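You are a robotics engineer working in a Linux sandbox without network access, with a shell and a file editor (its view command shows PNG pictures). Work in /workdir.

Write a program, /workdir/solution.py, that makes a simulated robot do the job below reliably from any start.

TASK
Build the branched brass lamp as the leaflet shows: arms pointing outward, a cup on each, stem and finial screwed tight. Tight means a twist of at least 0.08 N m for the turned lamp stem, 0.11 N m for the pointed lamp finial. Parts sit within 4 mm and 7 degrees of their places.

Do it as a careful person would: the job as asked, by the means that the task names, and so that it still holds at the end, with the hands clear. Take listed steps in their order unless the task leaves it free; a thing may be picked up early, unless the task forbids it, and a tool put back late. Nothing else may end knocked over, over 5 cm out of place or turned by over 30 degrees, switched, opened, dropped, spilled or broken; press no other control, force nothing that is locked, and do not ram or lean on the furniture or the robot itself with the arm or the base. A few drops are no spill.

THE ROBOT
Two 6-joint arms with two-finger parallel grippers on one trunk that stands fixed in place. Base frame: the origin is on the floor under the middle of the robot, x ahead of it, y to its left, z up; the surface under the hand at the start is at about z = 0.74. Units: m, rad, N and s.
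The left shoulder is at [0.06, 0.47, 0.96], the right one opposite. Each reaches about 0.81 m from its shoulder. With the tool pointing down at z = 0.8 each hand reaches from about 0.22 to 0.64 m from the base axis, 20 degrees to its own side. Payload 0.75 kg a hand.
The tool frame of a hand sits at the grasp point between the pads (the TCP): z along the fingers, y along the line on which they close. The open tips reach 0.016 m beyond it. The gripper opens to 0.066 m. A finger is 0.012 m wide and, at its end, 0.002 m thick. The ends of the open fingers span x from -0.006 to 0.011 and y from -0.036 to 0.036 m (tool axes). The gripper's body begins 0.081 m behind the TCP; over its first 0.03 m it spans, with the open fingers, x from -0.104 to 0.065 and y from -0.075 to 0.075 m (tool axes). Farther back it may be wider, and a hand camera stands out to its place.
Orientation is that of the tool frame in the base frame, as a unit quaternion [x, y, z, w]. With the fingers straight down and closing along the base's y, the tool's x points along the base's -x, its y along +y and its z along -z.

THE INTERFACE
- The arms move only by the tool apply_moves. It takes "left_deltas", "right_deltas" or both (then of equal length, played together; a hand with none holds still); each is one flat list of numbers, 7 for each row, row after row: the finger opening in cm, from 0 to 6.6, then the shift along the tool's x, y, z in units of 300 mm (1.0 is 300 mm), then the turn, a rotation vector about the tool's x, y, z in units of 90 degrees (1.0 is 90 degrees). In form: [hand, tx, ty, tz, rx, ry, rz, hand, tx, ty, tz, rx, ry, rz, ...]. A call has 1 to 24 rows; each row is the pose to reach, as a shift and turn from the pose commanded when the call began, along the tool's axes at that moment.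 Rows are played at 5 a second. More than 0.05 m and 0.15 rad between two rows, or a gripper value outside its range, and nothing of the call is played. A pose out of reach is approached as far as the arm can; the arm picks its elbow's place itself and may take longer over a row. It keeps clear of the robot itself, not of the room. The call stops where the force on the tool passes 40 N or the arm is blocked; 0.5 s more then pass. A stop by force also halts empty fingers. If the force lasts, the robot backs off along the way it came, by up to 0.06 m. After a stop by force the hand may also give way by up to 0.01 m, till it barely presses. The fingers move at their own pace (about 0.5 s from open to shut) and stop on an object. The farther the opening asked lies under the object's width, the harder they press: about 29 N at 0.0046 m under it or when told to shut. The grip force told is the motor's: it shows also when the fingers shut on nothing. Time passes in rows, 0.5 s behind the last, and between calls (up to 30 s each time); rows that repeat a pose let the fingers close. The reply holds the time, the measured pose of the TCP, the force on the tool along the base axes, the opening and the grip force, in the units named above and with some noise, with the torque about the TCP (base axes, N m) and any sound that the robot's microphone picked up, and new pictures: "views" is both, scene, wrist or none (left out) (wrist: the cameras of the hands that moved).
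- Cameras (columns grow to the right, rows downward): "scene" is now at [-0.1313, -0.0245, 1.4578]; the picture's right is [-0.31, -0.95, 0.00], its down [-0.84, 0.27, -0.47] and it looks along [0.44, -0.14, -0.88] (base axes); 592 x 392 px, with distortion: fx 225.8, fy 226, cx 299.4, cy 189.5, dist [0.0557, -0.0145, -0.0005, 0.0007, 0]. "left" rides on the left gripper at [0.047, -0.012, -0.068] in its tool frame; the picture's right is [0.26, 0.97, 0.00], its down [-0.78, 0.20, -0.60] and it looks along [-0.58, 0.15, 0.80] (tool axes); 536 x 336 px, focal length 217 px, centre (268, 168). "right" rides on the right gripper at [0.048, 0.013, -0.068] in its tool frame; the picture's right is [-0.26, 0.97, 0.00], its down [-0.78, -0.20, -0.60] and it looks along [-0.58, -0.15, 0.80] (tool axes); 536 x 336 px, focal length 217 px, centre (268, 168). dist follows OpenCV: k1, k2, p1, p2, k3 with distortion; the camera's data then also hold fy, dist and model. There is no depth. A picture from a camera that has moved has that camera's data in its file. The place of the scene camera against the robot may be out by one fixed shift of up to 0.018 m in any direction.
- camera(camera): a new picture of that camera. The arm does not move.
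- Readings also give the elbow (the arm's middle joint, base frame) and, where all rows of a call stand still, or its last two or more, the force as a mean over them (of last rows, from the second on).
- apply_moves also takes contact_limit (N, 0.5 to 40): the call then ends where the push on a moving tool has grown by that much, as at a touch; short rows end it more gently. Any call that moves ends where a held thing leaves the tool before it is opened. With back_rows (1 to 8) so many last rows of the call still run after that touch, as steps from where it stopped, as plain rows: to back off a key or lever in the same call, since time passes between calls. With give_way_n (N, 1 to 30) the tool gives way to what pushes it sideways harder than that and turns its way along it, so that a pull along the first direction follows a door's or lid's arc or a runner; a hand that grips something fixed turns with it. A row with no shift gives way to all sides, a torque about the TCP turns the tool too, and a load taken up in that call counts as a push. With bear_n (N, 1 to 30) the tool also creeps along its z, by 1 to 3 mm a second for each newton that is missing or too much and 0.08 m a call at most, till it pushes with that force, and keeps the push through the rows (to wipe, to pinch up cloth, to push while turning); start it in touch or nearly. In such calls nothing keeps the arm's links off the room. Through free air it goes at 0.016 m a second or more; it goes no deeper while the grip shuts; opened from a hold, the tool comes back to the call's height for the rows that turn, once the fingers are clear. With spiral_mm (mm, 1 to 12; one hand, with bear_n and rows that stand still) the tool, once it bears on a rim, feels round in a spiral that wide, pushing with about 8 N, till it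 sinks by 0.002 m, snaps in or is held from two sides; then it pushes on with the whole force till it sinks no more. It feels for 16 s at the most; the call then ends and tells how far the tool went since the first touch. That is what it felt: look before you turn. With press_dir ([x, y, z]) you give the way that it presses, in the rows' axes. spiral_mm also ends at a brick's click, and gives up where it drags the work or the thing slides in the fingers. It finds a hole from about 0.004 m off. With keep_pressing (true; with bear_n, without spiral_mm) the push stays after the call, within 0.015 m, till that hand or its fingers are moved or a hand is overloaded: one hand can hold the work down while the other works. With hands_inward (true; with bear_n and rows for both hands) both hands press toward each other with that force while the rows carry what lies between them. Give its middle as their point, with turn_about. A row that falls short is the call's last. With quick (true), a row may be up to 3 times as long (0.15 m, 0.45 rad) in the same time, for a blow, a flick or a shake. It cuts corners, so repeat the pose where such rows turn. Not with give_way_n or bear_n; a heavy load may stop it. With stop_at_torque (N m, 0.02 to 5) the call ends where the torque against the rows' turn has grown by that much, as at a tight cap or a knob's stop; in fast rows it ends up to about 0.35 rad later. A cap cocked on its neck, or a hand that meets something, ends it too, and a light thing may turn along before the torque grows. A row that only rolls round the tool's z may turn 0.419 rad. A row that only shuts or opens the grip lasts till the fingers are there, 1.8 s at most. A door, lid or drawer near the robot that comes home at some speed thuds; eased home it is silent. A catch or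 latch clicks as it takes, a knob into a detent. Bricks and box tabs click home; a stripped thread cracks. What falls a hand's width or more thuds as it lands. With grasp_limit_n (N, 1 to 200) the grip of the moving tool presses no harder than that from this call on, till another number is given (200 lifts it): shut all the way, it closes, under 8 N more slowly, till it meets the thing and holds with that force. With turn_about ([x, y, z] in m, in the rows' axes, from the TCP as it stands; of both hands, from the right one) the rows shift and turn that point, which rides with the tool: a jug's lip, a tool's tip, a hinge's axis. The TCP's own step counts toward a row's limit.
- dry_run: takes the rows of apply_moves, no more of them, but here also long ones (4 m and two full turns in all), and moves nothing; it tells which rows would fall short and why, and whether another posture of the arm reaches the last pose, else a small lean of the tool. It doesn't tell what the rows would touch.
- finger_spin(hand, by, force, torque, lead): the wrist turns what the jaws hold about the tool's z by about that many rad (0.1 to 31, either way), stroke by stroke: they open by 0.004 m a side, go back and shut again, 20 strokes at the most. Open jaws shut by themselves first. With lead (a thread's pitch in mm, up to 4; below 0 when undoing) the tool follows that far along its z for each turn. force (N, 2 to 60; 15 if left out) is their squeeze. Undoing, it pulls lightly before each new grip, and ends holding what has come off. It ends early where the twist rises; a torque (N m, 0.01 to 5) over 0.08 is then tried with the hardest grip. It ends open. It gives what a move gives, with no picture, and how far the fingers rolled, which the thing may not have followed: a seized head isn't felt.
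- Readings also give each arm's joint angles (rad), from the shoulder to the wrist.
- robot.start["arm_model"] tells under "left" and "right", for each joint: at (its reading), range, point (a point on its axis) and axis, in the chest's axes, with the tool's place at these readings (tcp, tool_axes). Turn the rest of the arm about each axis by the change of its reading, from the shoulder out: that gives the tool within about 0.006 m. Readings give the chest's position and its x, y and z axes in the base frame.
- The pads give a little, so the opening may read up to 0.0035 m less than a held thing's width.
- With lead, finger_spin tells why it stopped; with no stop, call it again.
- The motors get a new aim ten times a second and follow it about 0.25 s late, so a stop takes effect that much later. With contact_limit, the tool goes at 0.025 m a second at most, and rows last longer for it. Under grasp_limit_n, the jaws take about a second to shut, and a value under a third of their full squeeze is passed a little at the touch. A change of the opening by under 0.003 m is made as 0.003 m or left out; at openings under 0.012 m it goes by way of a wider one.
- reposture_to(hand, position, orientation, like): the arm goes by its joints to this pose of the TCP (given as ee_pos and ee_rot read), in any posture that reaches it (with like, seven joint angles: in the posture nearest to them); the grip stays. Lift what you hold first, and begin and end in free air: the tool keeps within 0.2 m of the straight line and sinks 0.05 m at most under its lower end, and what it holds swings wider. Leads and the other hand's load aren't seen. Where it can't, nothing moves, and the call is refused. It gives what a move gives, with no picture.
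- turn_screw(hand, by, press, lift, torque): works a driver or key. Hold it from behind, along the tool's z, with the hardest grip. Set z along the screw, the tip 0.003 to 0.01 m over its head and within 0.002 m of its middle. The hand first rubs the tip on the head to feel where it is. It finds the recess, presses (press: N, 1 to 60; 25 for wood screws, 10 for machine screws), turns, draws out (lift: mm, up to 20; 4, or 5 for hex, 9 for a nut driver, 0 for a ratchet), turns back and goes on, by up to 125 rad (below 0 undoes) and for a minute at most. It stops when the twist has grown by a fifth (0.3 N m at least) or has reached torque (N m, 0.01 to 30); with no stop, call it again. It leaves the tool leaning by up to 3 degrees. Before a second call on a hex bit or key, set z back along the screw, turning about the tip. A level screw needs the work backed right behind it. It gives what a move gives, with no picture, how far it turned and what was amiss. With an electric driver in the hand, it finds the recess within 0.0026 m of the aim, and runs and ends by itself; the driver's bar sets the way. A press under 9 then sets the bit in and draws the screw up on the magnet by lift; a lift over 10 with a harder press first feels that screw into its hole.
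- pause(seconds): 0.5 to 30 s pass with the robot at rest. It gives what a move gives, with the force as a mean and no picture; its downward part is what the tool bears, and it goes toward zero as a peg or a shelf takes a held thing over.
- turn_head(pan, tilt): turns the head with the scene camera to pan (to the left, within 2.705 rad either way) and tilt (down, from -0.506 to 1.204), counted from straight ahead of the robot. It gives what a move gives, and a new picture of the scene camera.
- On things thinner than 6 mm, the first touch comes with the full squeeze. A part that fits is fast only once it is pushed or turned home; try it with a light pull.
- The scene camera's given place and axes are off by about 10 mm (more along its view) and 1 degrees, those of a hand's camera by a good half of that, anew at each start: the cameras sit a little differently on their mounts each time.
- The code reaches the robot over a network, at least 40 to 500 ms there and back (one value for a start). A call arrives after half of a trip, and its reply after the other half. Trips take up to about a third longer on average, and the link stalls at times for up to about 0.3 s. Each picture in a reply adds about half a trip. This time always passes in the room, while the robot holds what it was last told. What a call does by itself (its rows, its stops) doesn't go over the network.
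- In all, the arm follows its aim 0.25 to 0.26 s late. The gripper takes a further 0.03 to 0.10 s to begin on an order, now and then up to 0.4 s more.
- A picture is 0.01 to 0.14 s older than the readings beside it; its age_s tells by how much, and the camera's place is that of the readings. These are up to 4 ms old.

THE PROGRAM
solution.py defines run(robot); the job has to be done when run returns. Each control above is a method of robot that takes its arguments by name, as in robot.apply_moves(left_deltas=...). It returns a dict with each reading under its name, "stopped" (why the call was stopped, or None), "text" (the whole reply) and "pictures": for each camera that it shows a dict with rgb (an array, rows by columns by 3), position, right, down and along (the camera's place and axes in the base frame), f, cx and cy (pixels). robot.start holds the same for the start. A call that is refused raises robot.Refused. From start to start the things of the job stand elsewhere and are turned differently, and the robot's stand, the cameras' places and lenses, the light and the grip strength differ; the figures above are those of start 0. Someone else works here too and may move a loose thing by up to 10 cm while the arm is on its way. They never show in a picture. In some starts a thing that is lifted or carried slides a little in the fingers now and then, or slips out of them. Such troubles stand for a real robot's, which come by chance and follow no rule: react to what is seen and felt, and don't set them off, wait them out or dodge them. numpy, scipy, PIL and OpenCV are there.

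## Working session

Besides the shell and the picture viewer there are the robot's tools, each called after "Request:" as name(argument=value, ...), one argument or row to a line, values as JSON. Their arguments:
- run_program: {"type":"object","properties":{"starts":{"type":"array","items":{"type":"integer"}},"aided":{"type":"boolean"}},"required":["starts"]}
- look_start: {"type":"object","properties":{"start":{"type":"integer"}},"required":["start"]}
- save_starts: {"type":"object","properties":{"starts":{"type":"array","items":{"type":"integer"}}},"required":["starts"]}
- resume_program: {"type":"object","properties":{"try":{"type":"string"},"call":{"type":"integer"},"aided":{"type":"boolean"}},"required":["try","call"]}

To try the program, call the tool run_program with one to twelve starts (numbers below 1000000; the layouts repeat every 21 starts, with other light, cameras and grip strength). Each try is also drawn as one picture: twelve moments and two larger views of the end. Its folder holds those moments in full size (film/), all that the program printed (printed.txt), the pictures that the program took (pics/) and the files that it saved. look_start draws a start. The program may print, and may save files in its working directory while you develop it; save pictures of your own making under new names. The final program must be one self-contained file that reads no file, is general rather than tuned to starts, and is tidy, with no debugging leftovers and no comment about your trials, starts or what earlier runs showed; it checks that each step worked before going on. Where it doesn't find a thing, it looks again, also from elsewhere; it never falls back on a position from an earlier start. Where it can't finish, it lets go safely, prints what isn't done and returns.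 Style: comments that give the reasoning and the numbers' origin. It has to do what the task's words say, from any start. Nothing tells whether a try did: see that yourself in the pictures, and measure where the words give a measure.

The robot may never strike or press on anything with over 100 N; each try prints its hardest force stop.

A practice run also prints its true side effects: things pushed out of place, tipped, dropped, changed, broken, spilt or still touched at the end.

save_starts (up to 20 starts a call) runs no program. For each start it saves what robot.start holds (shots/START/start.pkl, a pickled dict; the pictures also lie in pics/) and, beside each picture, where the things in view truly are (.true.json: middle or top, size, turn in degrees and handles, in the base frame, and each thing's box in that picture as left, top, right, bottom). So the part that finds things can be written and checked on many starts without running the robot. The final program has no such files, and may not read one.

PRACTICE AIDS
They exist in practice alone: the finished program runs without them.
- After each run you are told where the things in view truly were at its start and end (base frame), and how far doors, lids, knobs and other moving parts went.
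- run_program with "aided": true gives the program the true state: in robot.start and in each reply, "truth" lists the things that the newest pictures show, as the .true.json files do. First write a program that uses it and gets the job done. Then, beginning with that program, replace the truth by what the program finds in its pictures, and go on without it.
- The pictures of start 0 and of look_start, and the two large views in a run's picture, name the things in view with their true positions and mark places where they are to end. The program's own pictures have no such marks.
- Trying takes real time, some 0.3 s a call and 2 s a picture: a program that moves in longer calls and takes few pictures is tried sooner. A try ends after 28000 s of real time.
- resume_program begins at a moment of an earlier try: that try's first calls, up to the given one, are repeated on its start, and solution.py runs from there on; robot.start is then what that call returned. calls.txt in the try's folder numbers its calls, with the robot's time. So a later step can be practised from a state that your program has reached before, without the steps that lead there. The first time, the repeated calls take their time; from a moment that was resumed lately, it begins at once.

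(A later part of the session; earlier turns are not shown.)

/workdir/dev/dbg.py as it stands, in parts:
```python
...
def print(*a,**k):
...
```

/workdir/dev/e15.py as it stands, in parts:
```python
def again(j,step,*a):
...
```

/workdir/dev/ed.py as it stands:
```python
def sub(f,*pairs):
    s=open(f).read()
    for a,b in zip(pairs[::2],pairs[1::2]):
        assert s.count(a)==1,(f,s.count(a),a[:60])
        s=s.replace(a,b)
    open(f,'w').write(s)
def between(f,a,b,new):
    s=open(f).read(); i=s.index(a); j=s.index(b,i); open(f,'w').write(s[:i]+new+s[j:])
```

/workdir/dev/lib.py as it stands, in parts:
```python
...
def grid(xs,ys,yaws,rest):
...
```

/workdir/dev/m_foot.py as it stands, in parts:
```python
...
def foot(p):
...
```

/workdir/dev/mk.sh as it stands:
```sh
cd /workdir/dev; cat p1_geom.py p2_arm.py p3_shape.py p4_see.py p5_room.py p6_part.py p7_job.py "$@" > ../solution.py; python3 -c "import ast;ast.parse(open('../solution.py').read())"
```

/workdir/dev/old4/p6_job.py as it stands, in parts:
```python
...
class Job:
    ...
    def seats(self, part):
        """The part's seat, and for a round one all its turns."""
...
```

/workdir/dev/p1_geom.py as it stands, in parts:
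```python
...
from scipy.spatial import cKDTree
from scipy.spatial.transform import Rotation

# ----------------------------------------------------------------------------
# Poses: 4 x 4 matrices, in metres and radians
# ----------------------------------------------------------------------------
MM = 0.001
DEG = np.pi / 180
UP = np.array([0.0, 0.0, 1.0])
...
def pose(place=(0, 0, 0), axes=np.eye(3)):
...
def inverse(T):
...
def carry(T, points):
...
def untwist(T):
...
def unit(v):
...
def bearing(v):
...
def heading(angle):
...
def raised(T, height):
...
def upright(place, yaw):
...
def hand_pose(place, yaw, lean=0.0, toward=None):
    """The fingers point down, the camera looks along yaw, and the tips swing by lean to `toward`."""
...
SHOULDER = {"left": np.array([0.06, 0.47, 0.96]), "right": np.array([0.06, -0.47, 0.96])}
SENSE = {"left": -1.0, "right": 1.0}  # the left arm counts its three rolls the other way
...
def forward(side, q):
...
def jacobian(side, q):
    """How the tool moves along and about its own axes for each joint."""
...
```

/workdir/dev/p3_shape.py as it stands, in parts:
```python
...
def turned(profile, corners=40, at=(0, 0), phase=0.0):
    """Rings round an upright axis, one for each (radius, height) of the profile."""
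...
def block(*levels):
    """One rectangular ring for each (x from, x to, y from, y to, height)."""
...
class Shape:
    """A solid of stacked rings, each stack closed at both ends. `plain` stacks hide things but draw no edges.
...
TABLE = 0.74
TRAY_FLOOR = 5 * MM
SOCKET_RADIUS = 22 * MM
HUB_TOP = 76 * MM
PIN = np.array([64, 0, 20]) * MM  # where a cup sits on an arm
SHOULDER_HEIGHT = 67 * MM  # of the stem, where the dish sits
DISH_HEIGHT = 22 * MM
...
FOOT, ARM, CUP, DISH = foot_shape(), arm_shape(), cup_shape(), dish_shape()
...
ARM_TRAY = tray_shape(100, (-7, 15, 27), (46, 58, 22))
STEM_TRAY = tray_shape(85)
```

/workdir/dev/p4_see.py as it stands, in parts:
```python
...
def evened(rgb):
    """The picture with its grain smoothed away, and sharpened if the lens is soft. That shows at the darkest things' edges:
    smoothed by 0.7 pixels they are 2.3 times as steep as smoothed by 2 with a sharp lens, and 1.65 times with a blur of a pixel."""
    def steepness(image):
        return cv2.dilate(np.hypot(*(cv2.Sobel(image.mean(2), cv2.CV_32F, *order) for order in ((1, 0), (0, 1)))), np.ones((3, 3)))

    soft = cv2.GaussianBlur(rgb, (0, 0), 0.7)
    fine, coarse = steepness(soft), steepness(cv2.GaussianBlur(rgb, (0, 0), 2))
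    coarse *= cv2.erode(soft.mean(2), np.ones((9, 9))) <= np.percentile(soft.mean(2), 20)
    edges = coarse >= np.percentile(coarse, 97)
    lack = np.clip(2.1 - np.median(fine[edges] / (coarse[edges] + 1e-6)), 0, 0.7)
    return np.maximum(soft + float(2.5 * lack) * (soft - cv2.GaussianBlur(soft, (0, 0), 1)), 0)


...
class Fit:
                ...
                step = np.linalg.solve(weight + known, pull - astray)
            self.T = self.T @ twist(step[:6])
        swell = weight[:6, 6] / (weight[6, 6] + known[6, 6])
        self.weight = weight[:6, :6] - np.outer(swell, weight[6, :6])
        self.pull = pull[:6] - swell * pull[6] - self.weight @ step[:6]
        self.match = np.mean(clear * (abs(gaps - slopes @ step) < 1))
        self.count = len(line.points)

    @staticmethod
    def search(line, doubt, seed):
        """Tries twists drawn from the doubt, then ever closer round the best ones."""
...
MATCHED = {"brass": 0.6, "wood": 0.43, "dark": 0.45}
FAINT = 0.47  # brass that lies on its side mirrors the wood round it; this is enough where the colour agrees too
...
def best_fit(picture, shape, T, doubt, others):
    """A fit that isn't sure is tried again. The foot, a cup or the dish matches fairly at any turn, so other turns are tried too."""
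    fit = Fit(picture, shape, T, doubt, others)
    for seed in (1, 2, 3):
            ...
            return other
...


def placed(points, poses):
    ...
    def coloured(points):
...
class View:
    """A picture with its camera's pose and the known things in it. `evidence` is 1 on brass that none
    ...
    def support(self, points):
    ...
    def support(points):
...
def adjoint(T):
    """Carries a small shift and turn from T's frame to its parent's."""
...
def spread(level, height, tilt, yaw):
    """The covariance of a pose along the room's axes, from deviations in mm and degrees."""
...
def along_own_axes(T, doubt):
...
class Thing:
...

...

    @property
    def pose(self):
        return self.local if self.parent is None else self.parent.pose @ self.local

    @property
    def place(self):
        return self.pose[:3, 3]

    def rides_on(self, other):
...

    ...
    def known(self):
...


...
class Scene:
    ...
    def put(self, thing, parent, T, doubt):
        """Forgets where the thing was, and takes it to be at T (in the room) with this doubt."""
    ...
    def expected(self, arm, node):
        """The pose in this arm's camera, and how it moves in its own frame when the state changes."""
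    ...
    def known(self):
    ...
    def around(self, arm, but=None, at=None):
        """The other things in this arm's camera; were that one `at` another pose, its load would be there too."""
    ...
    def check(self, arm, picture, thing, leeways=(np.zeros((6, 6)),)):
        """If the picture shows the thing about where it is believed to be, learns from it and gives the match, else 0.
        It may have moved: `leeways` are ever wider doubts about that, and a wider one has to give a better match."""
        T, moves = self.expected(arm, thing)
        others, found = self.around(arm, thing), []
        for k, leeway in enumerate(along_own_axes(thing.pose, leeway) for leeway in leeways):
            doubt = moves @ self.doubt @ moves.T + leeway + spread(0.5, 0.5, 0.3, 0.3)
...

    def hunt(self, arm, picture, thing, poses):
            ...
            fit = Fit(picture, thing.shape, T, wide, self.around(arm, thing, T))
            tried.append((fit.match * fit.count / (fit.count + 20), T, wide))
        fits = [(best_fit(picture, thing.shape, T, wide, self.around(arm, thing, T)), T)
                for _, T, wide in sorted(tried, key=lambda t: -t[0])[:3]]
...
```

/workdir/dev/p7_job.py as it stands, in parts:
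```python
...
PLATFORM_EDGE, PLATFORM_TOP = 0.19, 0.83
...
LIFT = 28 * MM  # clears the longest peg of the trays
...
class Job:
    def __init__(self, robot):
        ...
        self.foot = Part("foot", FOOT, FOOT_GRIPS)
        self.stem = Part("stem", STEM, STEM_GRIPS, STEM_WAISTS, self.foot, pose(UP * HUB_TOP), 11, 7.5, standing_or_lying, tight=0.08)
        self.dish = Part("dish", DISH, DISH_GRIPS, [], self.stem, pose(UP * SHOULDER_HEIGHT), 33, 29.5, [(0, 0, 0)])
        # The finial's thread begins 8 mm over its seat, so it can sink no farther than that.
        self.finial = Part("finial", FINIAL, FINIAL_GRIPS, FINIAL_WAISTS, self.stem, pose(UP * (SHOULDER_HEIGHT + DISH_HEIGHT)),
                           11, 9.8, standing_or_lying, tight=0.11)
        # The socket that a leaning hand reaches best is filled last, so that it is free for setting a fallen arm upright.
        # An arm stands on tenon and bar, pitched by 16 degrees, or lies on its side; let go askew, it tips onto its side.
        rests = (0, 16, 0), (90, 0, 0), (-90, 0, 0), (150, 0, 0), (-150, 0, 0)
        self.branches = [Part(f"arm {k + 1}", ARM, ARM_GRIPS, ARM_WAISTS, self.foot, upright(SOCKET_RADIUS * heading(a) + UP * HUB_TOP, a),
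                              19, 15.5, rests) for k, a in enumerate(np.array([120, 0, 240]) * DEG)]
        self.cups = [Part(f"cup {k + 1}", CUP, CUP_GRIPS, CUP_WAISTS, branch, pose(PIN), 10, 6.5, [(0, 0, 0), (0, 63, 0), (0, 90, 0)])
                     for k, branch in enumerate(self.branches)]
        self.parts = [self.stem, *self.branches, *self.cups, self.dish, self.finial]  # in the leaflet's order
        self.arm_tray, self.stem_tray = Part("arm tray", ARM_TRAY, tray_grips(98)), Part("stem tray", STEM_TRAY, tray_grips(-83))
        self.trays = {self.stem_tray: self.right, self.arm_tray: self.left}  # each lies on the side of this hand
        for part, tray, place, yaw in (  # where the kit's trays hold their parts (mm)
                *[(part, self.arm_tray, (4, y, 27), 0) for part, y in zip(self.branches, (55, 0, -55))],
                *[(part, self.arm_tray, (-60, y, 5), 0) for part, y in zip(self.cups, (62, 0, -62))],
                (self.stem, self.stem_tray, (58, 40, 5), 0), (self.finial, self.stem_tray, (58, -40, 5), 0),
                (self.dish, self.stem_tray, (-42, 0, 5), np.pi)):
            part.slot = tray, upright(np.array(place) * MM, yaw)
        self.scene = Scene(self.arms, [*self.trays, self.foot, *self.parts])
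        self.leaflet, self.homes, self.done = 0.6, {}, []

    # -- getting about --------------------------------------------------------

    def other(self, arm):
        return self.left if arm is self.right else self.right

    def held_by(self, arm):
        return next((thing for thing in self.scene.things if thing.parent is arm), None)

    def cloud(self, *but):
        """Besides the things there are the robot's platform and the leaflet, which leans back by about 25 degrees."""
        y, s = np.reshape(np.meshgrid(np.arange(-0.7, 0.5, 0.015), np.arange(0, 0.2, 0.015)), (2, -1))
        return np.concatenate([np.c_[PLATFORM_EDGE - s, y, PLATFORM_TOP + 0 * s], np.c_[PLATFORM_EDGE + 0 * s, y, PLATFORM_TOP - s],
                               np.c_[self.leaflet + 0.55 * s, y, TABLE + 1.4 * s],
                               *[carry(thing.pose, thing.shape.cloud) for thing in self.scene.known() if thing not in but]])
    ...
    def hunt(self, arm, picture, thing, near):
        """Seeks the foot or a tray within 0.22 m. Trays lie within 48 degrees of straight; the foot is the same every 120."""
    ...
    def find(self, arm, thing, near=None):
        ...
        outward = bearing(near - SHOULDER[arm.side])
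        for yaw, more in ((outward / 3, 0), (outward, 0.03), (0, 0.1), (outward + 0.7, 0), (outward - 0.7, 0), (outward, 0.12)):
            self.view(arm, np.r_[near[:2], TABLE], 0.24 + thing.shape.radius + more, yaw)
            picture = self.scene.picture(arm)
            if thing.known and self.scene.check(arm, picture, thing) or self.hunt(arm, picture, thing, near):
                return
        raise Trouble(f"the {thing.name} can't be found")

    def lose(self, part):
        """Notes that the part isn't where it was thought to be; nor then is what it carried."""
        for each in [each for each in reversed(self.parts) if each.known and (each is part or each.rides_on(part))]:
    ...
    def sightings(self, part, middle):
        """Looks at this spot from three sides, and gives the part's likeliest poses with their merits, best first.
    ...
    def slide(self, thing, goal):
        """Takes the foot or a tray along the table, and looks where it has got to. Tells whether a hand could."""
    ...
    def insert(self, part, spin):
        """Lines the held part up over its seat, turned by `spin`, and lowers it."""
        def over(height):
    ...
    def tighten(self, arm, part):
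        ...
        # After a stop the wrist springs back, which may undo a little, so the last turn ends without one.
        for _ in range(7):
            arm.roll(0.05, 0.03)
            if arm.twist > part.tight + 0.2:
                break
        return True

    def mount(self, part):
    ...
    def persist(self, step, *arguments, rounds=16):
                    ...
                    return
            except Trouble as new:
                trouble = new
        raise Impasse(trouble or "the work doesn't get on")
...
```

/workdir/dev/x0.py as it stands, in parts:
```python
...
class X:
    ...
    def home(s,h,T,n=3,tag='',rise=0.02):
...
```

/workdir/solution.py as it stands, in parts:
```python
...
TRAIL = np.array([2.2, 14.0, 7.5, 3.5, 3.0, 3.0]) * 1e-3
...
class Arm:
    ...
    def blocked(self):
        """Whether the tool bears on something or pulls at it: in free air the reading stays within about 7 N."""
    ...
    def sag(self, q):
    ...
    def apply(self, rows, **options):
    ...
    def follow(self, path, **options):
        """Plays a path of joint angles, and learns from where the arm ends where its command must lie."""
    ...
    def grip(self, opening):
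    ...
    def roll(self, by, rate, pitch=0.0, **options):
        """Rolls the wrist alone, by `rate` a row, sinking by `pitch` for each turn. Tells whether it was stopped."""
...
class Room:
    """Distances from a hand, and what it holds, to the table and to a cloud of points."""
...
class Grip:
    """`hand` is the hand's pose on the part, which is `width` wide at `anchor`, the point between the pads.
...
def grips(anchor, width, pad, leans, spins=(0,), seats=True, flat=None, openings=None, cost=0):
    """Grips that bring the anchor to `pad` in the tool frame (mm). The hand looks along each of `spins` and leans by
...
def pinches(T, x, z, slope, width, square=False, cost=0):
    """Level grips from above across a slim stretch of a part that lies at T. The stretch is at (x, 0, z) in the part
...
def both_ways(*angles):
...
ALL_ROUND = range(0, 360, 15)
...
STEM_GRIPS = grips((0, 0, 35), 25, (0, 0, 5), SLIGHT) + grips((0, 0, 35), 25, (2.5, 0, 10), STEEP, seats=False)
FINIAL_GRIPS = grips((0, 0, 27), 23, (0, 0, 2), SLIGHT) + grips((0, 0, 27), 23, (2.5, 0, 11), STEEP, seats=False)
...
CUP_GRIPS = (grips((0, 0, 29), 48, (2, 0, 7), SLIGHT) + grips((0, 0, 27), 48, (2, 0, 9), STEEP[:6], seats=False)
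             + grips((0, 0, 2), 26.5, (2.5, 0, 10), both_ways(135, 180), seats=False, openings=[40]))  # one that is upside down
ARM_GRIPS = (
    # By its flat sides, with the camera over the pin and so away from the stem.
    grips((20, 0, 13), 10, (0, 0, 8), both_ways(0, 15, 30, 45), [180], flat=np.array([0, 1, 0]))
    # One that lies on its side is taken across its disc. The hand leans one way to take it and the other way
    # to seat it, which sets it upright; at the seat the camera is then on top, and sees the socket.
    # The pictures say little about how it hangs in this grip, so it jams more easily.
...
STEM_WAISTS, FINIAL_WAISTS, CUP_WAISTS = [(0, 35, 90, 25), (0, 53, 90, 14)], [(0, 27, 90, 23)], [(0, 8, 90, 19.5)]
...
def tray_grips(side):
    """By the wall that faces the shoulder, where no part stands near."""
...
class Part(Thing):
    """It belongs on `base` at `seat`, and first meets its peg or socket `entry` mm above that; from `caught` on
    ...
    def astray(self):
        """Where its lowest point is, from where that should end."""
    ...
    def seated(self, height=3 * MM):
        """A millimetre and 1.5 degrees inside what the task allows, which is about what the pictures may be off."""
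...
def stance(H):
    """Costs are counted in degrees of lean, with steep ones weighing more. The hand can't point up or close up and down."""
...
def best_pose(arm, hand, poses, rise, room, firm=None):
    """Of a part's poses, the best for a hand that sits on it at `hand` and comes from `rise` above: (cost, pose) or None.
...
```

```bash
cd /workdir/dev; cat > /tmp/rw.txt <<'E'
@p2:124
            last = commands[-1] if commands else self.command
            command = q + way * TRAIL + (self.sag(q) if self.load else 0)
@p2:127
            shares = np.linalg.norm(step[:3]) / 0.045, np.linalg.norm(step[3:]) / 0.14, abs(command - last).max() / 0.2
            n = int(max(shares)) + 1
@p2:163
            run_in = [q + away * f**1.5 for f in (*np.linspace(1, 0, 12), 0)]
            stopped = self.follow(self.line(self.pose, start, 15 * MM) + run_in)
@p2:175
        rows = [untwist(back @ forward(self.side, self.command + step * min(k / n, 1))) for k in range(1, n + 2)]
        stopped = self.apply(rows)["stopped"]
@p3:40
                sides += [np.c_[index.ravel(), np.roll(index, -1, 1).ravel()],
                          np.c_[index[:-1].ravel(), index[1:].ravel()]]
@p3:111
    line = np.array([(-0.2, 4), (6, 11.75), (15, 14.15), (25, 11.65), (35, 3.95), (48, -0.45), (58.4, 2.15),
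                     (64.2, 9), (64, 14)])
@p3:149
    half = width / MM / 2
    return [block(*[(x0, x1, *sorted([side * (half + y0), side * (half + y1)]), z) for x0, x1, y0, y1, z in levels])
@p3:163
STEM = Shape(turned([(12.3, 0), (12.4, 3), (6.9, 18.1), (12.25, 25.9), (12.5, 40.6), (12.2, 44.7), (6.9, 51.6),
@p3:164
                     (7.4, 58.4), (12.3, 64), (12.5, 67), (3.85, 67), (3.85, 99), (2.85, 100)]), period=0)
@p3:165
FINIAL = Shape(turned([(11.3, 0), (11.3, 3.1), (6.1, 16.25), (11.3, 20.9), (11.5, 32.7), (5.9, 43), (0.9, 54)]),
               period=0)
@p4:8
    """The picture with its grain smoothed away, and sharpened if the lens is soft. That shows at the darkest things'
@p4:9
    edges: smoothed by 0.7 pixels they are 2.3 times as steep as smoothed by 2 with a sharp lens, and 1.65 times
    with a blur of a pixel."""
@p4:11
        slopes = (cv2.Sobel(image.mean(2), cv2.CV_32F, *order) for order in ((1, 0), (0, 1)))
        return cv2.dilate(np.hypot(*slopes), np.ones((3, 3)))
@p4:38
        across = [np.linalg.norm(dx * float(np.cos(a)) + dy * float(np.sin(a)), axis=2)
                  for a in np.arange(8) * np.pi / 8]
@p4:70
            values = cv2.remap(image, grid.reshape(len(grid), -1, 2), None, cv2.INTER_LINEAR,
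                               borderMode=cv2.BORDER_REPLICATE)
@p4:179
    """A fit that isn't sure is tried again. The foot, a cup or the dish matches fairly at any turn,
    so other turns are tried too."""
@p4:206
    """For each pose in the camera's frame, by how much more of the shape's colour lies on it than round it:
@p4:214
    border = wider[cKDTree(shape.cloud * [1, 1, 0]).query(wider)[0] > 8 * MM][:40]
    (inside, seen), (outside, _) = coloured(shape.marks), coloured(border)
@p4:249
    """Poses in the room, within 0.2 m of the middle, short of x = farthest and turned any way, at which the shape
@p4:250
    lies on stray brass in all views and covers it: random ones round the likeliest spots, of which the best climb
    to their peaks."""
@p4:272
    poses[:, :3, 3] = (chance.choice(spots, len(poses))
                       - placed(chance.choice(shape.cloud, (len(poses), 1)), poses)[:, 0])
@p4:291
            moves = chance.normal(size=(300, 6)) * np.repeat([2 * MM, 6 * DEG], 3) * scale * finer
            moves[:, 5] *= not shape.round
@p4:387
            by_joints = adjoint(node.pose) @ jacobian(node.side, node.reading + node.offset)
            moves[:, node.slots[0]] = moves[:, node.slots[1]] = by_joints
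@p4:459
            if fit.match < MATCHED[thing.shape.tint] and not (fit.match > FAINT and brassy(fit)):
@p4:460
@p4:465
            allowed = doubt + turned_by + np.linalg.inv(fit.weight + np.linalg.inv(4 * doubt))
            if step @ np.linalg.solve(allowed, step) < 6**2:
@p4:479
        apart = [(other.shape, inverse(camera) @ other.pose) for other in self.known()
                 if other is not thing and not other.rides_on(thing)]
@p4:487
            wide = spread(5, 0, 0, 7) + np.diag(unsure * [0, 0, 0, 1, 1, 0]) + np.outer(sight, sight) * unsure[2]
            wide = along_own_axes(U, wide)
@p4:492
        fit, T = max(fits, key=lambda found: found[0].merit, default=(None, None))
@p5:45
                outside = np.maximum(low + along * (next_low - low) * [1, 1, 0] - near,
                                     near - next_high + (1 - along) * (next_high - high) * [1, 1, 0])
@p5:66
        inward = unit((SHOULDER[arm.side] - last[:3, 3]) * [1, 1, 0])
        aside = pose((first + last)[:3, 3] / 2 + 0.1 * inward, first[:3, :3])
@p5:72
            path = [forward(arm.side, q + arm.offset)
                    for a, b in zip([start] + route, route) for q in arm.line(a, b, 15 * MM)]
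@p6:22
    return [Grip(hand_pose(anchor, spin * DEG, lean * DEG) @ pose(-pad), anchor, width, opening, seats, flat,
                 cost + 3 * (opening < 66))
@p6:35
                hand = inverse(T) @ hand_pose(carry(T, anchor), bearing(way), lean * DEG)
                hand = hand @ pose(np.array([-2.5, 0, -pad]) * MM)
@p6:50
    (0, 0, 79 + 6 * np.cos(lean * DEG) + 5 * np.sin(abs(lean) * DEG)), 7.7, (2.5, 0, 10), [lean], ALL_ROUND,
    openings=[66])]
@p6:56
             + grips((0, 0, 2), 26.5, (2.5, 0, 10), both_ways(135, 180), seats=False, openings=[40]))  # if upside down
@p6:64
# Where the parts are slim, for pinches. An arm's tenon is far from its weight, and easily levered out of the fingers.
@p6:66
ARM_WAISTS = [(30, 7.9, 38, 10, True), (15, 14.1, 0, 10, True), (48, -0.4, 0, 10, True), (64, 18.5, 90, 26),
              (0, -8, 90, 8, True, 400)]
@p6:104
        return (self.parent is self.base and np.hypot(*self.astray[:2]) < 3 * MM and self.astray[2] < height
                and self.askew < 5.5 * DEG)
@p6:124
    """Costs are counted in degrees of lean; steep ones weigh more. The hand can't point up or close up and down."""
@p6:130
    """Of a part's poses, the best for a hand that sits on it at `hand` and comes from `rise` above: (cost, pose)
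@p6:131
    or None. A rolled wrist adds a little to the cost, and a gap of under 10 mm much. If the room of the `firm` things
@p6:132
    is given, the tapering fingers may, as a last resort, brush a loose one aside by up to 4 mm."""
@p7:33
        self.stem = Part("stem", STEM, STEM_GRIPS, STEM_WAISTS, self.foot, pose(UP * HUB_TOP),
                         11, 7.5, standing_or_lying, tight=0.08)
@p7:36
        self.finial = Part("finial", FINIAL, FINIAL_GRIPS, FINIAL_WAISTS, self.stem,
@p7:37
                           pose(UP * (SHOULDER_HEIGHT + DISH_HEIGHT)), 11, 9.8, standing_or_lying, tight=0.11)
@p7:38
        # The socket that a leaning hand reaches best is filled last, so that it is free for standing a fallen arm up.
@p7:39
        # An arm stands on tenon and bar, pitched by 16 degrees, or lies on its side; let go askew, it tips over.
@p7:41
        sockets = [upright(SOCKET_RADIUS * heading(a) + UP * HUB_TOP, a) for a in np.array([120, 0, 240]) * DEG]
        self.branches = [Part(f"arm {k + 1}", ARM, ARM_GRIPS, ARM_WAISTS, self.foot, socket, 19, 15.5, rests)
@p7:42
                         for k, socket in enumerate(sockets)]
@p7:43
        rests = (0, 0, 0), (0, 63, 0), (0, 90, 0)  # a cup stands, or lies on its foot's edge and its rim
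        self.cups = [Part(f"cup {k + 1}", CUP, CUP_GRIPS, CUP_WAISTS, branch, pose(PIN), 10, 6.5, rests)
@p7:46
        self.arm_tray = Part("arm tray", ARM_TRAY, tray_grips(98))
        self.stem_tray = Part("stem tray", STEM_TRAY, tray_grips(-83))
@p7:68
        things = [carry(thing.pose, thing.shape.cloud) for thing in self.scene.known() if thing not in but]
        return np.concatenate([np.c_[PLATFORM_EDGE - s, y, PLATFORM_TOP + 0 * s],
                               np.c_[PLATFORM_EDGE + 0 * s, y, PLATFORM_TOP - s],
@p7:69
                               np.c_[self.leaflet + 0.55 * s, y, TABLE + 1.4 * s], *things])
@p7:70
@p7:119
            for aside, lean in [(aside, lean) for aside in (0, 20, -20) for lean in (10, 20, 30, 40)] + [(0, 40)]:
@p7:120
                # The cameras squint outward by 15 degrees.
                T = hand_pose([0, 0, 0], yaw + aside * DEG + SENSE[arm.side] * 15 * DEG, lean * DEG)
@p7:129
        """Seeks the foot or a tray within 0.22 m. Trays lie within 48 degrees of straight;
        the foot is the same every 120."""
@p7:142
        for yaw, more in ((outward / 3, 0), (outward, 0.03), (0, 0.1),
                          (outward + 0.7, 0), (outward - 0.7, 0), (outward, 0.12)):
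@p7:166
                    # At the pictures' edge its place shows, but not how it lies.
                    found = self.sightings(part, spot)[:2] + found[:1]
@p7:193
        """A view of the middle, with the known things near there checked; what fell may have knocked them aside."""
@p7:199
            if apart < 0.2 and not self.scene.check(arm, picture, thing, knocked):
                if thing not in self.parts and apart < 0.12:
@p7:200
                    self.hunt(arm, picture, thing, thing.place)
@p7:209
        under = next((tray for tray in self.trays
                      if (abs(carry(inverse(tray.pose), middle)) < tray.shape.high)[:2].all()), None)
@p7:250
        """Those of the ways (cost, arm, grip) that can take the part at T: (cost, arm, grip, hand on the part)."""
@p7:251
        loose = [each for each in self.parts if each not in self.done]
        cloud, firm, found = self.cloud(part), self.cloud(part, *loose), []
@p7:255
            rooms = Room(cloud, grip.opening), Room(firm, grip.opening)
            best = best_pose(arm, grip.hand, part.turns(T), LIFT + 15 * MM, *rooms)
@p7:278
        others = [other.seat for other in self.branches if part in self.branches and other is not part]
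        taken = [each.place for each in self.branches if each.known]
        return [part.seat] + [seat for seat in others if not any(
@p7:279
            np.linalg.norm(place - (self.foot.pose @ seat)[:3, 3]) < 15 * MM for place in taken)]
@p7:293
            ways = [way for way in ways
                    if way[1:3] not in [each[1:] for each in onward] and stance(T @ way[3]) < np.inf]
@p7:296
            turns = part.turns(pose(axes=rest))
            likely = sorted(takings, key=lambda taking: taking[0] + min(stance(T @ taking[3]) for T in turns))
@p7:305
        """The best of the takings, as an ending with the seat that it leads to. Where none does so at a fair cost,
@p7:306
        the part is laid on the table, so that another grip, or the other hand, can take it on from there."""
@p7:316
        yaws = [0] if part.shape.round and rest[2, 2] == 1 else range(0, 360, 30)
        return [upright([*spot, TABLE], yaw * DEG) @ T for spot in spots for yaw in yaws]
@p7:421
        goals = (upright([max(min(x, 0.47), x - 0.25 * by), y + by, TABLE], 3 * DEG)
                 for by in np.arange(0.02, 0.35, 0.01))
@p7:443
        spare = pose([np.clip(0.505 - home[0, 3], 0, 0.012), -SENSE[self.trays[tray].side] * 0.012, 0])
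        if not self.slide(tray, spare @ home):
@p7:512
            dropped = part.pose if part.tight else raised(part.pose, -part.astray[2])
            self.scene.put(part, part.base, dropped, spread(1.5, 3, 2, 3))
@p7:527
        aside = high[:3, 1] * SENSE[arm.side] * (part.shape.radius + 20 * MM) * (-1.15 if wide else 1)
        room = self.room(arm)
@p7:554
        """Lowers the held part to a height over its seat, and tells whether it got there. Friction alone reads
@p7:555
        up to 4 N and holds the hand back by up to 4 mm; more of either, or a part that swings in the fingers,
        means that it is blocked."""
@p7:567
        """Turns the part in strokes of 5.3 rad, each from a fresh, centred grip. 8 mm of thread take eight of them."""
@p7:624
        """Gives the parts seen in their seats. A view of the whole lamp shows heights better than a close one."""
@p7:632
        """Looks the lamp over from both sides. A part counts as fitted if it, or what it carries, is seen seated."""
E
cat > /tmp/e.py <<'E'
import sys,glob,re; sys.path.insert(0,'/workdir/dev')
from ed import *
R={}
for blk in open('/tmp/rw.txt').read().split('@p')[1:]:
    head,_,body=blk.partition('\n'); f,n=head.split(':'); R.setdefault(f,{})[int(n)]=body
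for f,m in R.items():
    fn=glob.glob(f'p{f}_*.py')[0]; L=open('bak9/'+fn).read().splitlines(True)
    open(fn,'w').write(''.join(m.get(i+1,l) for i,l in enumerate(L)))
sub('p3_shape.py','TRAY_FLOOR = 5 * MM\n','')
sub('p4_see.py','''        T, moves = self.expected(arm, thing)
        others, found = self.around(arm, thing), []
''','''        def brassy(fit):
            view = View(picture, np.eye(4), [] if thing.parent is arm else others)
            return view.support(carry(fit.T, thing.shape.cloud)).mean() > 0.4

        T, moves = self.expected(arm, thing)
        others, found = self.around(arm, thing), []
''','''            tried.append((fit.match * fit.count / (fit.count + 20), T, wide))
''','''            tried.append((fit.merit, T, wide))
''','''    @staticmethod
    def search(line''','''    @property
    def merit(self):
        """The match, marked down for a short outline, which more easily matches by chance."""
        return self.match * self.count / (self.count + 20)

    @staticmethod
    def search(line''')
sub('p7_job.py','            except Trouble as new:\n','            except (Trouble, np.linalg.LinAlgError) as new:\n')
s=open('bak9/p1_geom.py').read()
open('p1_geom.py','w').write('''"""Builds the branched brass lamp in the leaflet's order: foot, stem, three arms, three cups, dish, finial.

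The parts fit to under a millimetre, while the arms' readings are off by several millimetres and degrees. So all
aiming goes by the hand cameras: the outline of each thing's shape is fitted to the edges in the pictures, and one
Kalman filter learns from these fits both where the things are and how the arms err. The foot is slid to where both
hands reach it. Each part is then taken, looked at in the hand, lined up over its seat and lowered under watch;
stem and finial are turned until the twist passes the task's figures. After every step the result is looked at,
and the next step is chosen from how things then stand, so a part that has slipped out is sought and taken again.
"""

'''+s)
E
python3 /tmp/e.py; sh mk.sh; awk 'length>120{print FILENAME":"FNR":"$0}' p*.py; python3 -c "
import sys; sys.path.insert(0,'/workdir'); import solution; print('ok')"; cat bak9/p[1-7]*.py > /tmp/old.py; python3 - <<'E'
import ast,difflib
def U(f):
    t=ast.parse(open(f).read())
    for n in ast.walk(t):
        if isinstance(n,(ast.FunctionDef,ast.ClassDef,ast.Module)) and ast.get_docstring(n): n.body=n.body[1:] or [ast.Pass()]
    return ast.unparse(t).split('\n')
d=[l.strip()[:1]+l[1:].strip()[:150] for l in difflib.unified_diff(U('/tmp/old.py'),U('/workdir/solution.py'),n=0,lineterm='') if l[0]=='-']
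print(len(d)); print('\n'.join(x[:60] for x in d))
E
grep -nE '^\s*$' -c ../solution.py; awk 'NF==0{n++; next} {if(n>2) print FNR": "n" blank lines"; if(n<2 && $0~/^(def|class|# ----)/ && p!~/^#/) print FNR": only "n; n=0; p=$0}' ../solution.py
```

```text
ok
35
---
-last, command = (commands[-1] if commands else self.command
-n = int(max(np.linalg.norm(step[:3]) / 0.045, np.linalg.nor
-stopped = self.follow(self.line(self.pose, start, 15 * MM) 
-stopped = self.apply([untwist(back @ forward(self.side, sel
-TRAY_FLOOR = 5 * MM
-return [block(*[(x0, x1, *sorted([side * (width / MM / 2 + 
-return cv2.dilate(np.hypot(*(cv2.Sobel(image.mean(2), cv2.C
-(inside, seen), (outside, _) = map(coloured, (shape.marks, 
-moves = chance.normal(size=(300, 6)) * np.repeat([2 * MM, 6
-moves[:, node.slots[0]] = moves[:, node.slots[1]] = adjoint
-if fit.match < MATCHED[thing.shape.tint] and (not (fit.matc
-if step @ np.linalg.solve(doubt + turned_by + np.linalg.inv
-wide = along_own_axes(U, spread(5, 0, 0, 7) + np.diag(unsur
-tried.append((fit.match * fit.count / (fit.count + 20), T, 
-fit, T = max(fits, key=lambda found: found[0].match * found
-aside = pose((first + last)[:3, 3] / 2 + 0.1 * unit((SHOULD
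-hand = inverse(T) @ hand_pose(carry(T, anchor), bearing(way
-self.branches = [Part(f'arm {k + 1}', ARM, ARM_GRIPS, ARM_W
-self.cups = [Part(f'cup {k + 1}', CUP, CUP_GRIPS, CUP_WAIST
-self.arm_tray, self.stem_tray = (Part('arm tray', ARM_TRAY,
-return np.concatenate([np.c_[PLATFORM_EDGE - s, y, PLATFORM
-for aside, lean in [(aside * DEG, lean * DEG) for aside in 
-T = hand_pose([0, 0, 0], yaw + aside + SENSE[arm.side] * 15
-if apart < 0.2 and (not self.scene.check(arm, picture, thin
-self.hunt(arm, picture, thing, thing.place)
-cloud, firm, found = (self.cloud(part), self.cloud(part, *[
-best = best_pose(arm, grip.hand, part.turns(T), LIFT + 15 *
-return [part.seat] + [other.seat for other in self.branches
-likely = sorted(takings, key=lambda taking: taking[0] + min
-return [upright([*spot, TABLE], yaw * DEG) @ T for spot in 
-if not self.slide(tray, pose([np.clip(0.505 - home[0, 3], 0
-self.scene.put(part, part.base, part.pose if part.tight els
-aside, room = (high[:3, 1] * SENSE[arm.side] * (part.shape.
-except Trouble as new:
316
17: only 1
```

```bash
cd /workdir/dev; sed -n '/def check(self/,/step = untwist/p' p4_see.py; sed -n '/^def best_pose/,/def gap_in/p' p6_part.py; sed -n '/^class Job/,/def room/p' p7_job.py; sed -n '/def take_stock/,/def confirm/p;/def takings/,/def ways/p;/def free_seats/,/def to_seat/p;/def plan/,/taking hold/p' p7_job.py; grep -niE "trial|start [0-9]|run [0-9]|earlier|debug|truth|aided|practice" ../solution.py
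```

```text
    def check(self, arm, picture, thing, leeways=(np.zeros((6, 6)),)):
        """If the picture shows the thing about where it is believed to be, learns from it and gives the match, else 0.
        It may have moved: `leeways` are ever wider doubts about that, and a wider one has to give a better match."""
        def brassy(fit):
            view = View(picture, np.eye(4), [] if thing.parent is arm else others)
            return view.support(carry(fit.T, thing.shape.cloud)).mean() > 0.4

        T, moves = self.expected(arm, thing)
        others, found = self.around(arm, thing), []
        for k, leeway in enumerate(along_own_axes(thing.pose, leeway) for leeway in leeways):
            doubt = moves @ self.doubt @ moves.T + leeway + spread(0.5, 0.5, 0.3, 0.3)
            fit = best_fit(picture, thing.shape, T, doubt, others)
            if fit.match < MATCHED[thing.shape.tint] and not (fit.match > FAINT and brassy(fit)):
                continue
            step = untwist(inverse(T) @ fit.T)
def best_pose(arm, hand, poses, rise, room, firm=None):
    """Of a part's poses, the best for a hand that sits on it at `hand` and comes from `rise` above: (cost, pose)
    or None. A rolled wrist adds a little to the cost, and a gap of under 10 mm much. If the room of the `firm` things
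    is given, the tapering fingers may, as a last resort, brush a loose one aside by up to 4 mm."""
    def gap_in(room, T):
class Job:
    def __init__(self, robot):
        self.link = Link(robot)
        self.left, self.right = self.arms = Arm(self.link, "left"), Arm(self.link, "right")
        standing_or_lying = (0, 0, 0), (0, 90, 0)
        self.foot = Part("foot", FOOT, FOOT_GRIPS)
        self.stem = Part("stem", STEM, STEM_GRIPS, STEM_WAISTS, self.foot, pose(UP * HUB_TOP),
                         11, 7.5, standing_or_lying, tight=0.08)
        self.dish = Part("dish", DISH, DISH_GRIPS, [], self.stem, pose(UP * SHOULDER_HEIGHT), 33, 29.5, [(0, 0, 0)])
        # The finial's thread begins 8 mm over its seat, so it can sink no farther than that.
        self.finial = Part("finial", FINIAL, FINIAL_GRIPS, FINIAL_WAISTS, self.stem,
                           pose(UP * (SHOULDER_HEIGHT + DISH_HEIGHT)), 11, 9.8, standing_or_lying, tight=0.11)
        # The socket that a leaning hand reaches best is filled last, so that it is free for standing a fallen arm up.
        # An arm stands on tenon and bar, pitched by 16 degrees, or lies on its side; let go askew, it tips over.
        rests = (0, 16, 0), (90, 0, 0), (-90, 0, 0), (150, 0, 0), (-150, 0, 0)
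        sockets = [upright(SOCKET_RADIUS * heading(a) + UP * HUB_TOP, a) for a in np.array([120, 0, 240]) * DEG]
        self.branches = [Part(f"arm {k + 1}", ARM, ARM_GRIPS, ARM_WAISTS, self.foot, socket, 19, 15.5, rests)
                         for k, socket in enumerate(sockets)]
        rests = (0, 0, 0), (0, 63, 0), (0, 90, 0)  # a cup stands, or lies on its foot's edge and its rim
        self.cups = [Part(f"cup {k + 1}", CUP, CUP_GRIPS, CUP_WAISTS, branch, pose(PIN), 10, 6.5, rests)
                     for k, branch in enumerate(self.branches)]
        self.parts = [self.stem, *self.branches, *self.cups, self.dish, self.finial]  # in the leaflet's order
        self.arm_tray = Part("arm tray", ARM_TRAY, tray_grips(98))
        self.stem_tray = Part("stem tray", STEM_TRAY, tray_grips(-83))
        self.trays = {self.stem_tray: self.right, self.arm_tray: self.left}  # each lies on the side of this hand
        for part, tray, place, yaw in (  # where the kit's trays hold their parts (mm)
                *[(part, self.arm_tray, (4, y, 27), 0) for part, y in zip(self.branches, (55, 0, -55))],
                *[(part, self.arm_tray, (-60, y, 5), 0) for part, y in zip(self.cups, (62, 0, -62))],
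                (self.stem, self.stem_tray, (58, 40, 5), 0), (self.finial, self.stem_tray, (58, -40, 5), 0),
                (self.dish, self.stem_tray, (-42, 0, 5), np.pi)):
            part.slot = tray, upright(np.array(place) * MM, yaw)
        self.scene = Scene(self.arms, [*self.trays, self.foot, *self.parts])
        self.leaflet, self.homes, self.done = 0.6, {}, []

    # -- getting about --------------------------------------------------------

    def other(self, arm):
        return self.left if arm is self.right else self.right

    def held_by(self, arm):
        return next((thing for thing in self.scene.things if thing.parent is arm), None)

    def cloud(self, *but):
        """Besides the things there are the robot's platform and the leaflet, which leans back by about 25 degrees."""
        y, s = np.reshape(np.meshgrid(np.arange(-0.7, 0.5, 0.015), np.arange(0, 0.2, 0.015)), (2, -1))
        things = [carry(thing.pose, thing.shape.cloud) for thing in self.scene.known() if thing not in but]
        return np.concatenate([np.c_[PLATFORM_EDGE - s, y, PLATFORM_TOP + 0 * s],
                               np.c_[PLATFORM_EDGE + 0 * s, y, PLATFORM_TOP - s],
                               np.c_[self.leaflet + 0.55 * s, y, TABLE + 1.4 * s], *things])

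    def room(self, arm):
    def take_stock(self, arm, middle, yaw):
        """A view of the middle, with the known things near there checked; what fell may have knocked them aside."""
        self.view(arm, middle, 0.25, yaw)
        picture = self.scene.picture(arm)
        for thing in self.scene.known():
            apart = np.linalg.norm((thing.place - middle)[:2])
            knocked = [spread(0, 0, 0, 0)] + [spread(7, 1, 3, 5)] * (thing in self.parts and thing not in self.done)
            if apart < 0.2 and not self.scene.check(arm, picture, thing, knocked):
                if thing not in self.parts and apart < 0.12:
                    self.hunt(arm, picture, thing, thing.place)
        return View(picture, arm.pose @ arm.mount, self.scene.around(arm))

    def confirm(self, part, T):
    def takings(self, part, T, ways):
        """Those of the ways (cost, arm, grip) that can take the part at T: (cost, arm, grip, hand on the part)."""
        loose = [each for each in self.parts if each not in self.done]
        cloud, firm, found = self.cloud(part), self.cloud(part, *loose), []
        if part in self.parts:
            cloud = np.r_[cloud, carry(T, part.shape.cloud)]
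        for cost, arm, grip in ways:
            rooms = Room(cloud, grip.opening), Room(firm, grip.opening)
            best = best_pose(arm, grip.hand, part.turns(T), LIFT + 15 * MM, *rooms)
            if best:
                cost += best[0] + grip.cost + 100 * part.failed.count(tuple(grip.anchor))
                found.append((cost, arm, grip, inverse(T) @ best[1] @ grip.hand))
        return found

    def ways(self, part):
    def free_seats(self, part):
        """The part's own seat first. An arm can also be set upright in another's socket, and taken from there."""
        others = [other.seat for other in self.branches if part in self.branches and other is not part]
        taken = [each.place for each in self.branches if each.known]
        return [part.seat] + [seat for seat in others if not any(
            np.linalg.norm(place - (self.foot.pose @ seat)[:3, 3]) < 15 * MM for place in taken)]

    def to_seat(self, part, takings):
    def plan(self, part, takings):
        """The best of the takings, as an ending with the seat that it leads to. Where none does so at a fair cost,
        the part is laid on the table, so that another grip, or the other hand, can take it on from there."""
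        best = cheapest(self.to_seat(part, takings)) if part.misses < 2 else None
        return best if best and best[0] < 130 else cheapest([best, self.to_table(part, takings)])

    def resting_poses(self, part, rest):
        """The part's poses on free spots of the table, turned by `rest` and then by any yaw."""
        cloud = self.cloud(part)[:, :2]
        spots = [(x, y) for x in (0.29, 0.4) for y in both_ways(0, 0.15, 0.23, 0.32)
                 if np.linalg.norm(cloud - (x, y), axis=1).min() > part.shape.radius + 8 * MM]
        T = pose(np.r_[-rest[:2] @ part.shape.middle, -(part.shape.cloud @ rest[2]).min()], rest)
        yaws = [0] if part.shape.round and rest[2, 2] == 1 else range(0, 360, 30)
        return [upright([*spot, TABLE], yaw * DEG) @ T for spot in spots for yaw in yaws]

    # -- taking hold ----------------------------------------------------------
```

```bash
cd /workdir/dev; cat > /tmp/e.py <<'E'
import sys; sys.path.insert(0,'/workdir/dev')
from ed import *
sub('p7_job.py','''        for _ in range(7):
            arm.roll(0.05, 0.03)
            if arm.twist > part.tight + 0.2:
                break
        return True
''','''        twists = []
        while len(twists) < 7 and max(twists, default=0) <= part.tight + 0.2:
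            arm.roll(0.05, 0.03)
            twists.append(arm.twist)
        print(f"The {part.name} is tightened with {max(twists):.2f} N m, the wrist's friction included.")
        return True
''')
sub('p1_geom.py','Rotation\n\n# ---','Rotation\n\n\n# ---')
E
python3 /tmp/e.py; sh mk.sh; python3 -c "
import sys; sys.path.insert(0,'/workdir'); import solution; print('ok')"; cp ../solution.py final_a.py; tail -5 ../solution.py; rm -rf /workdir/__pycache__
```

```text
ok
        print("Not fitted: " + ", ".join(missing) if missing else "The lamp is built.")


def run(robot):
    Job(robot).run()
```

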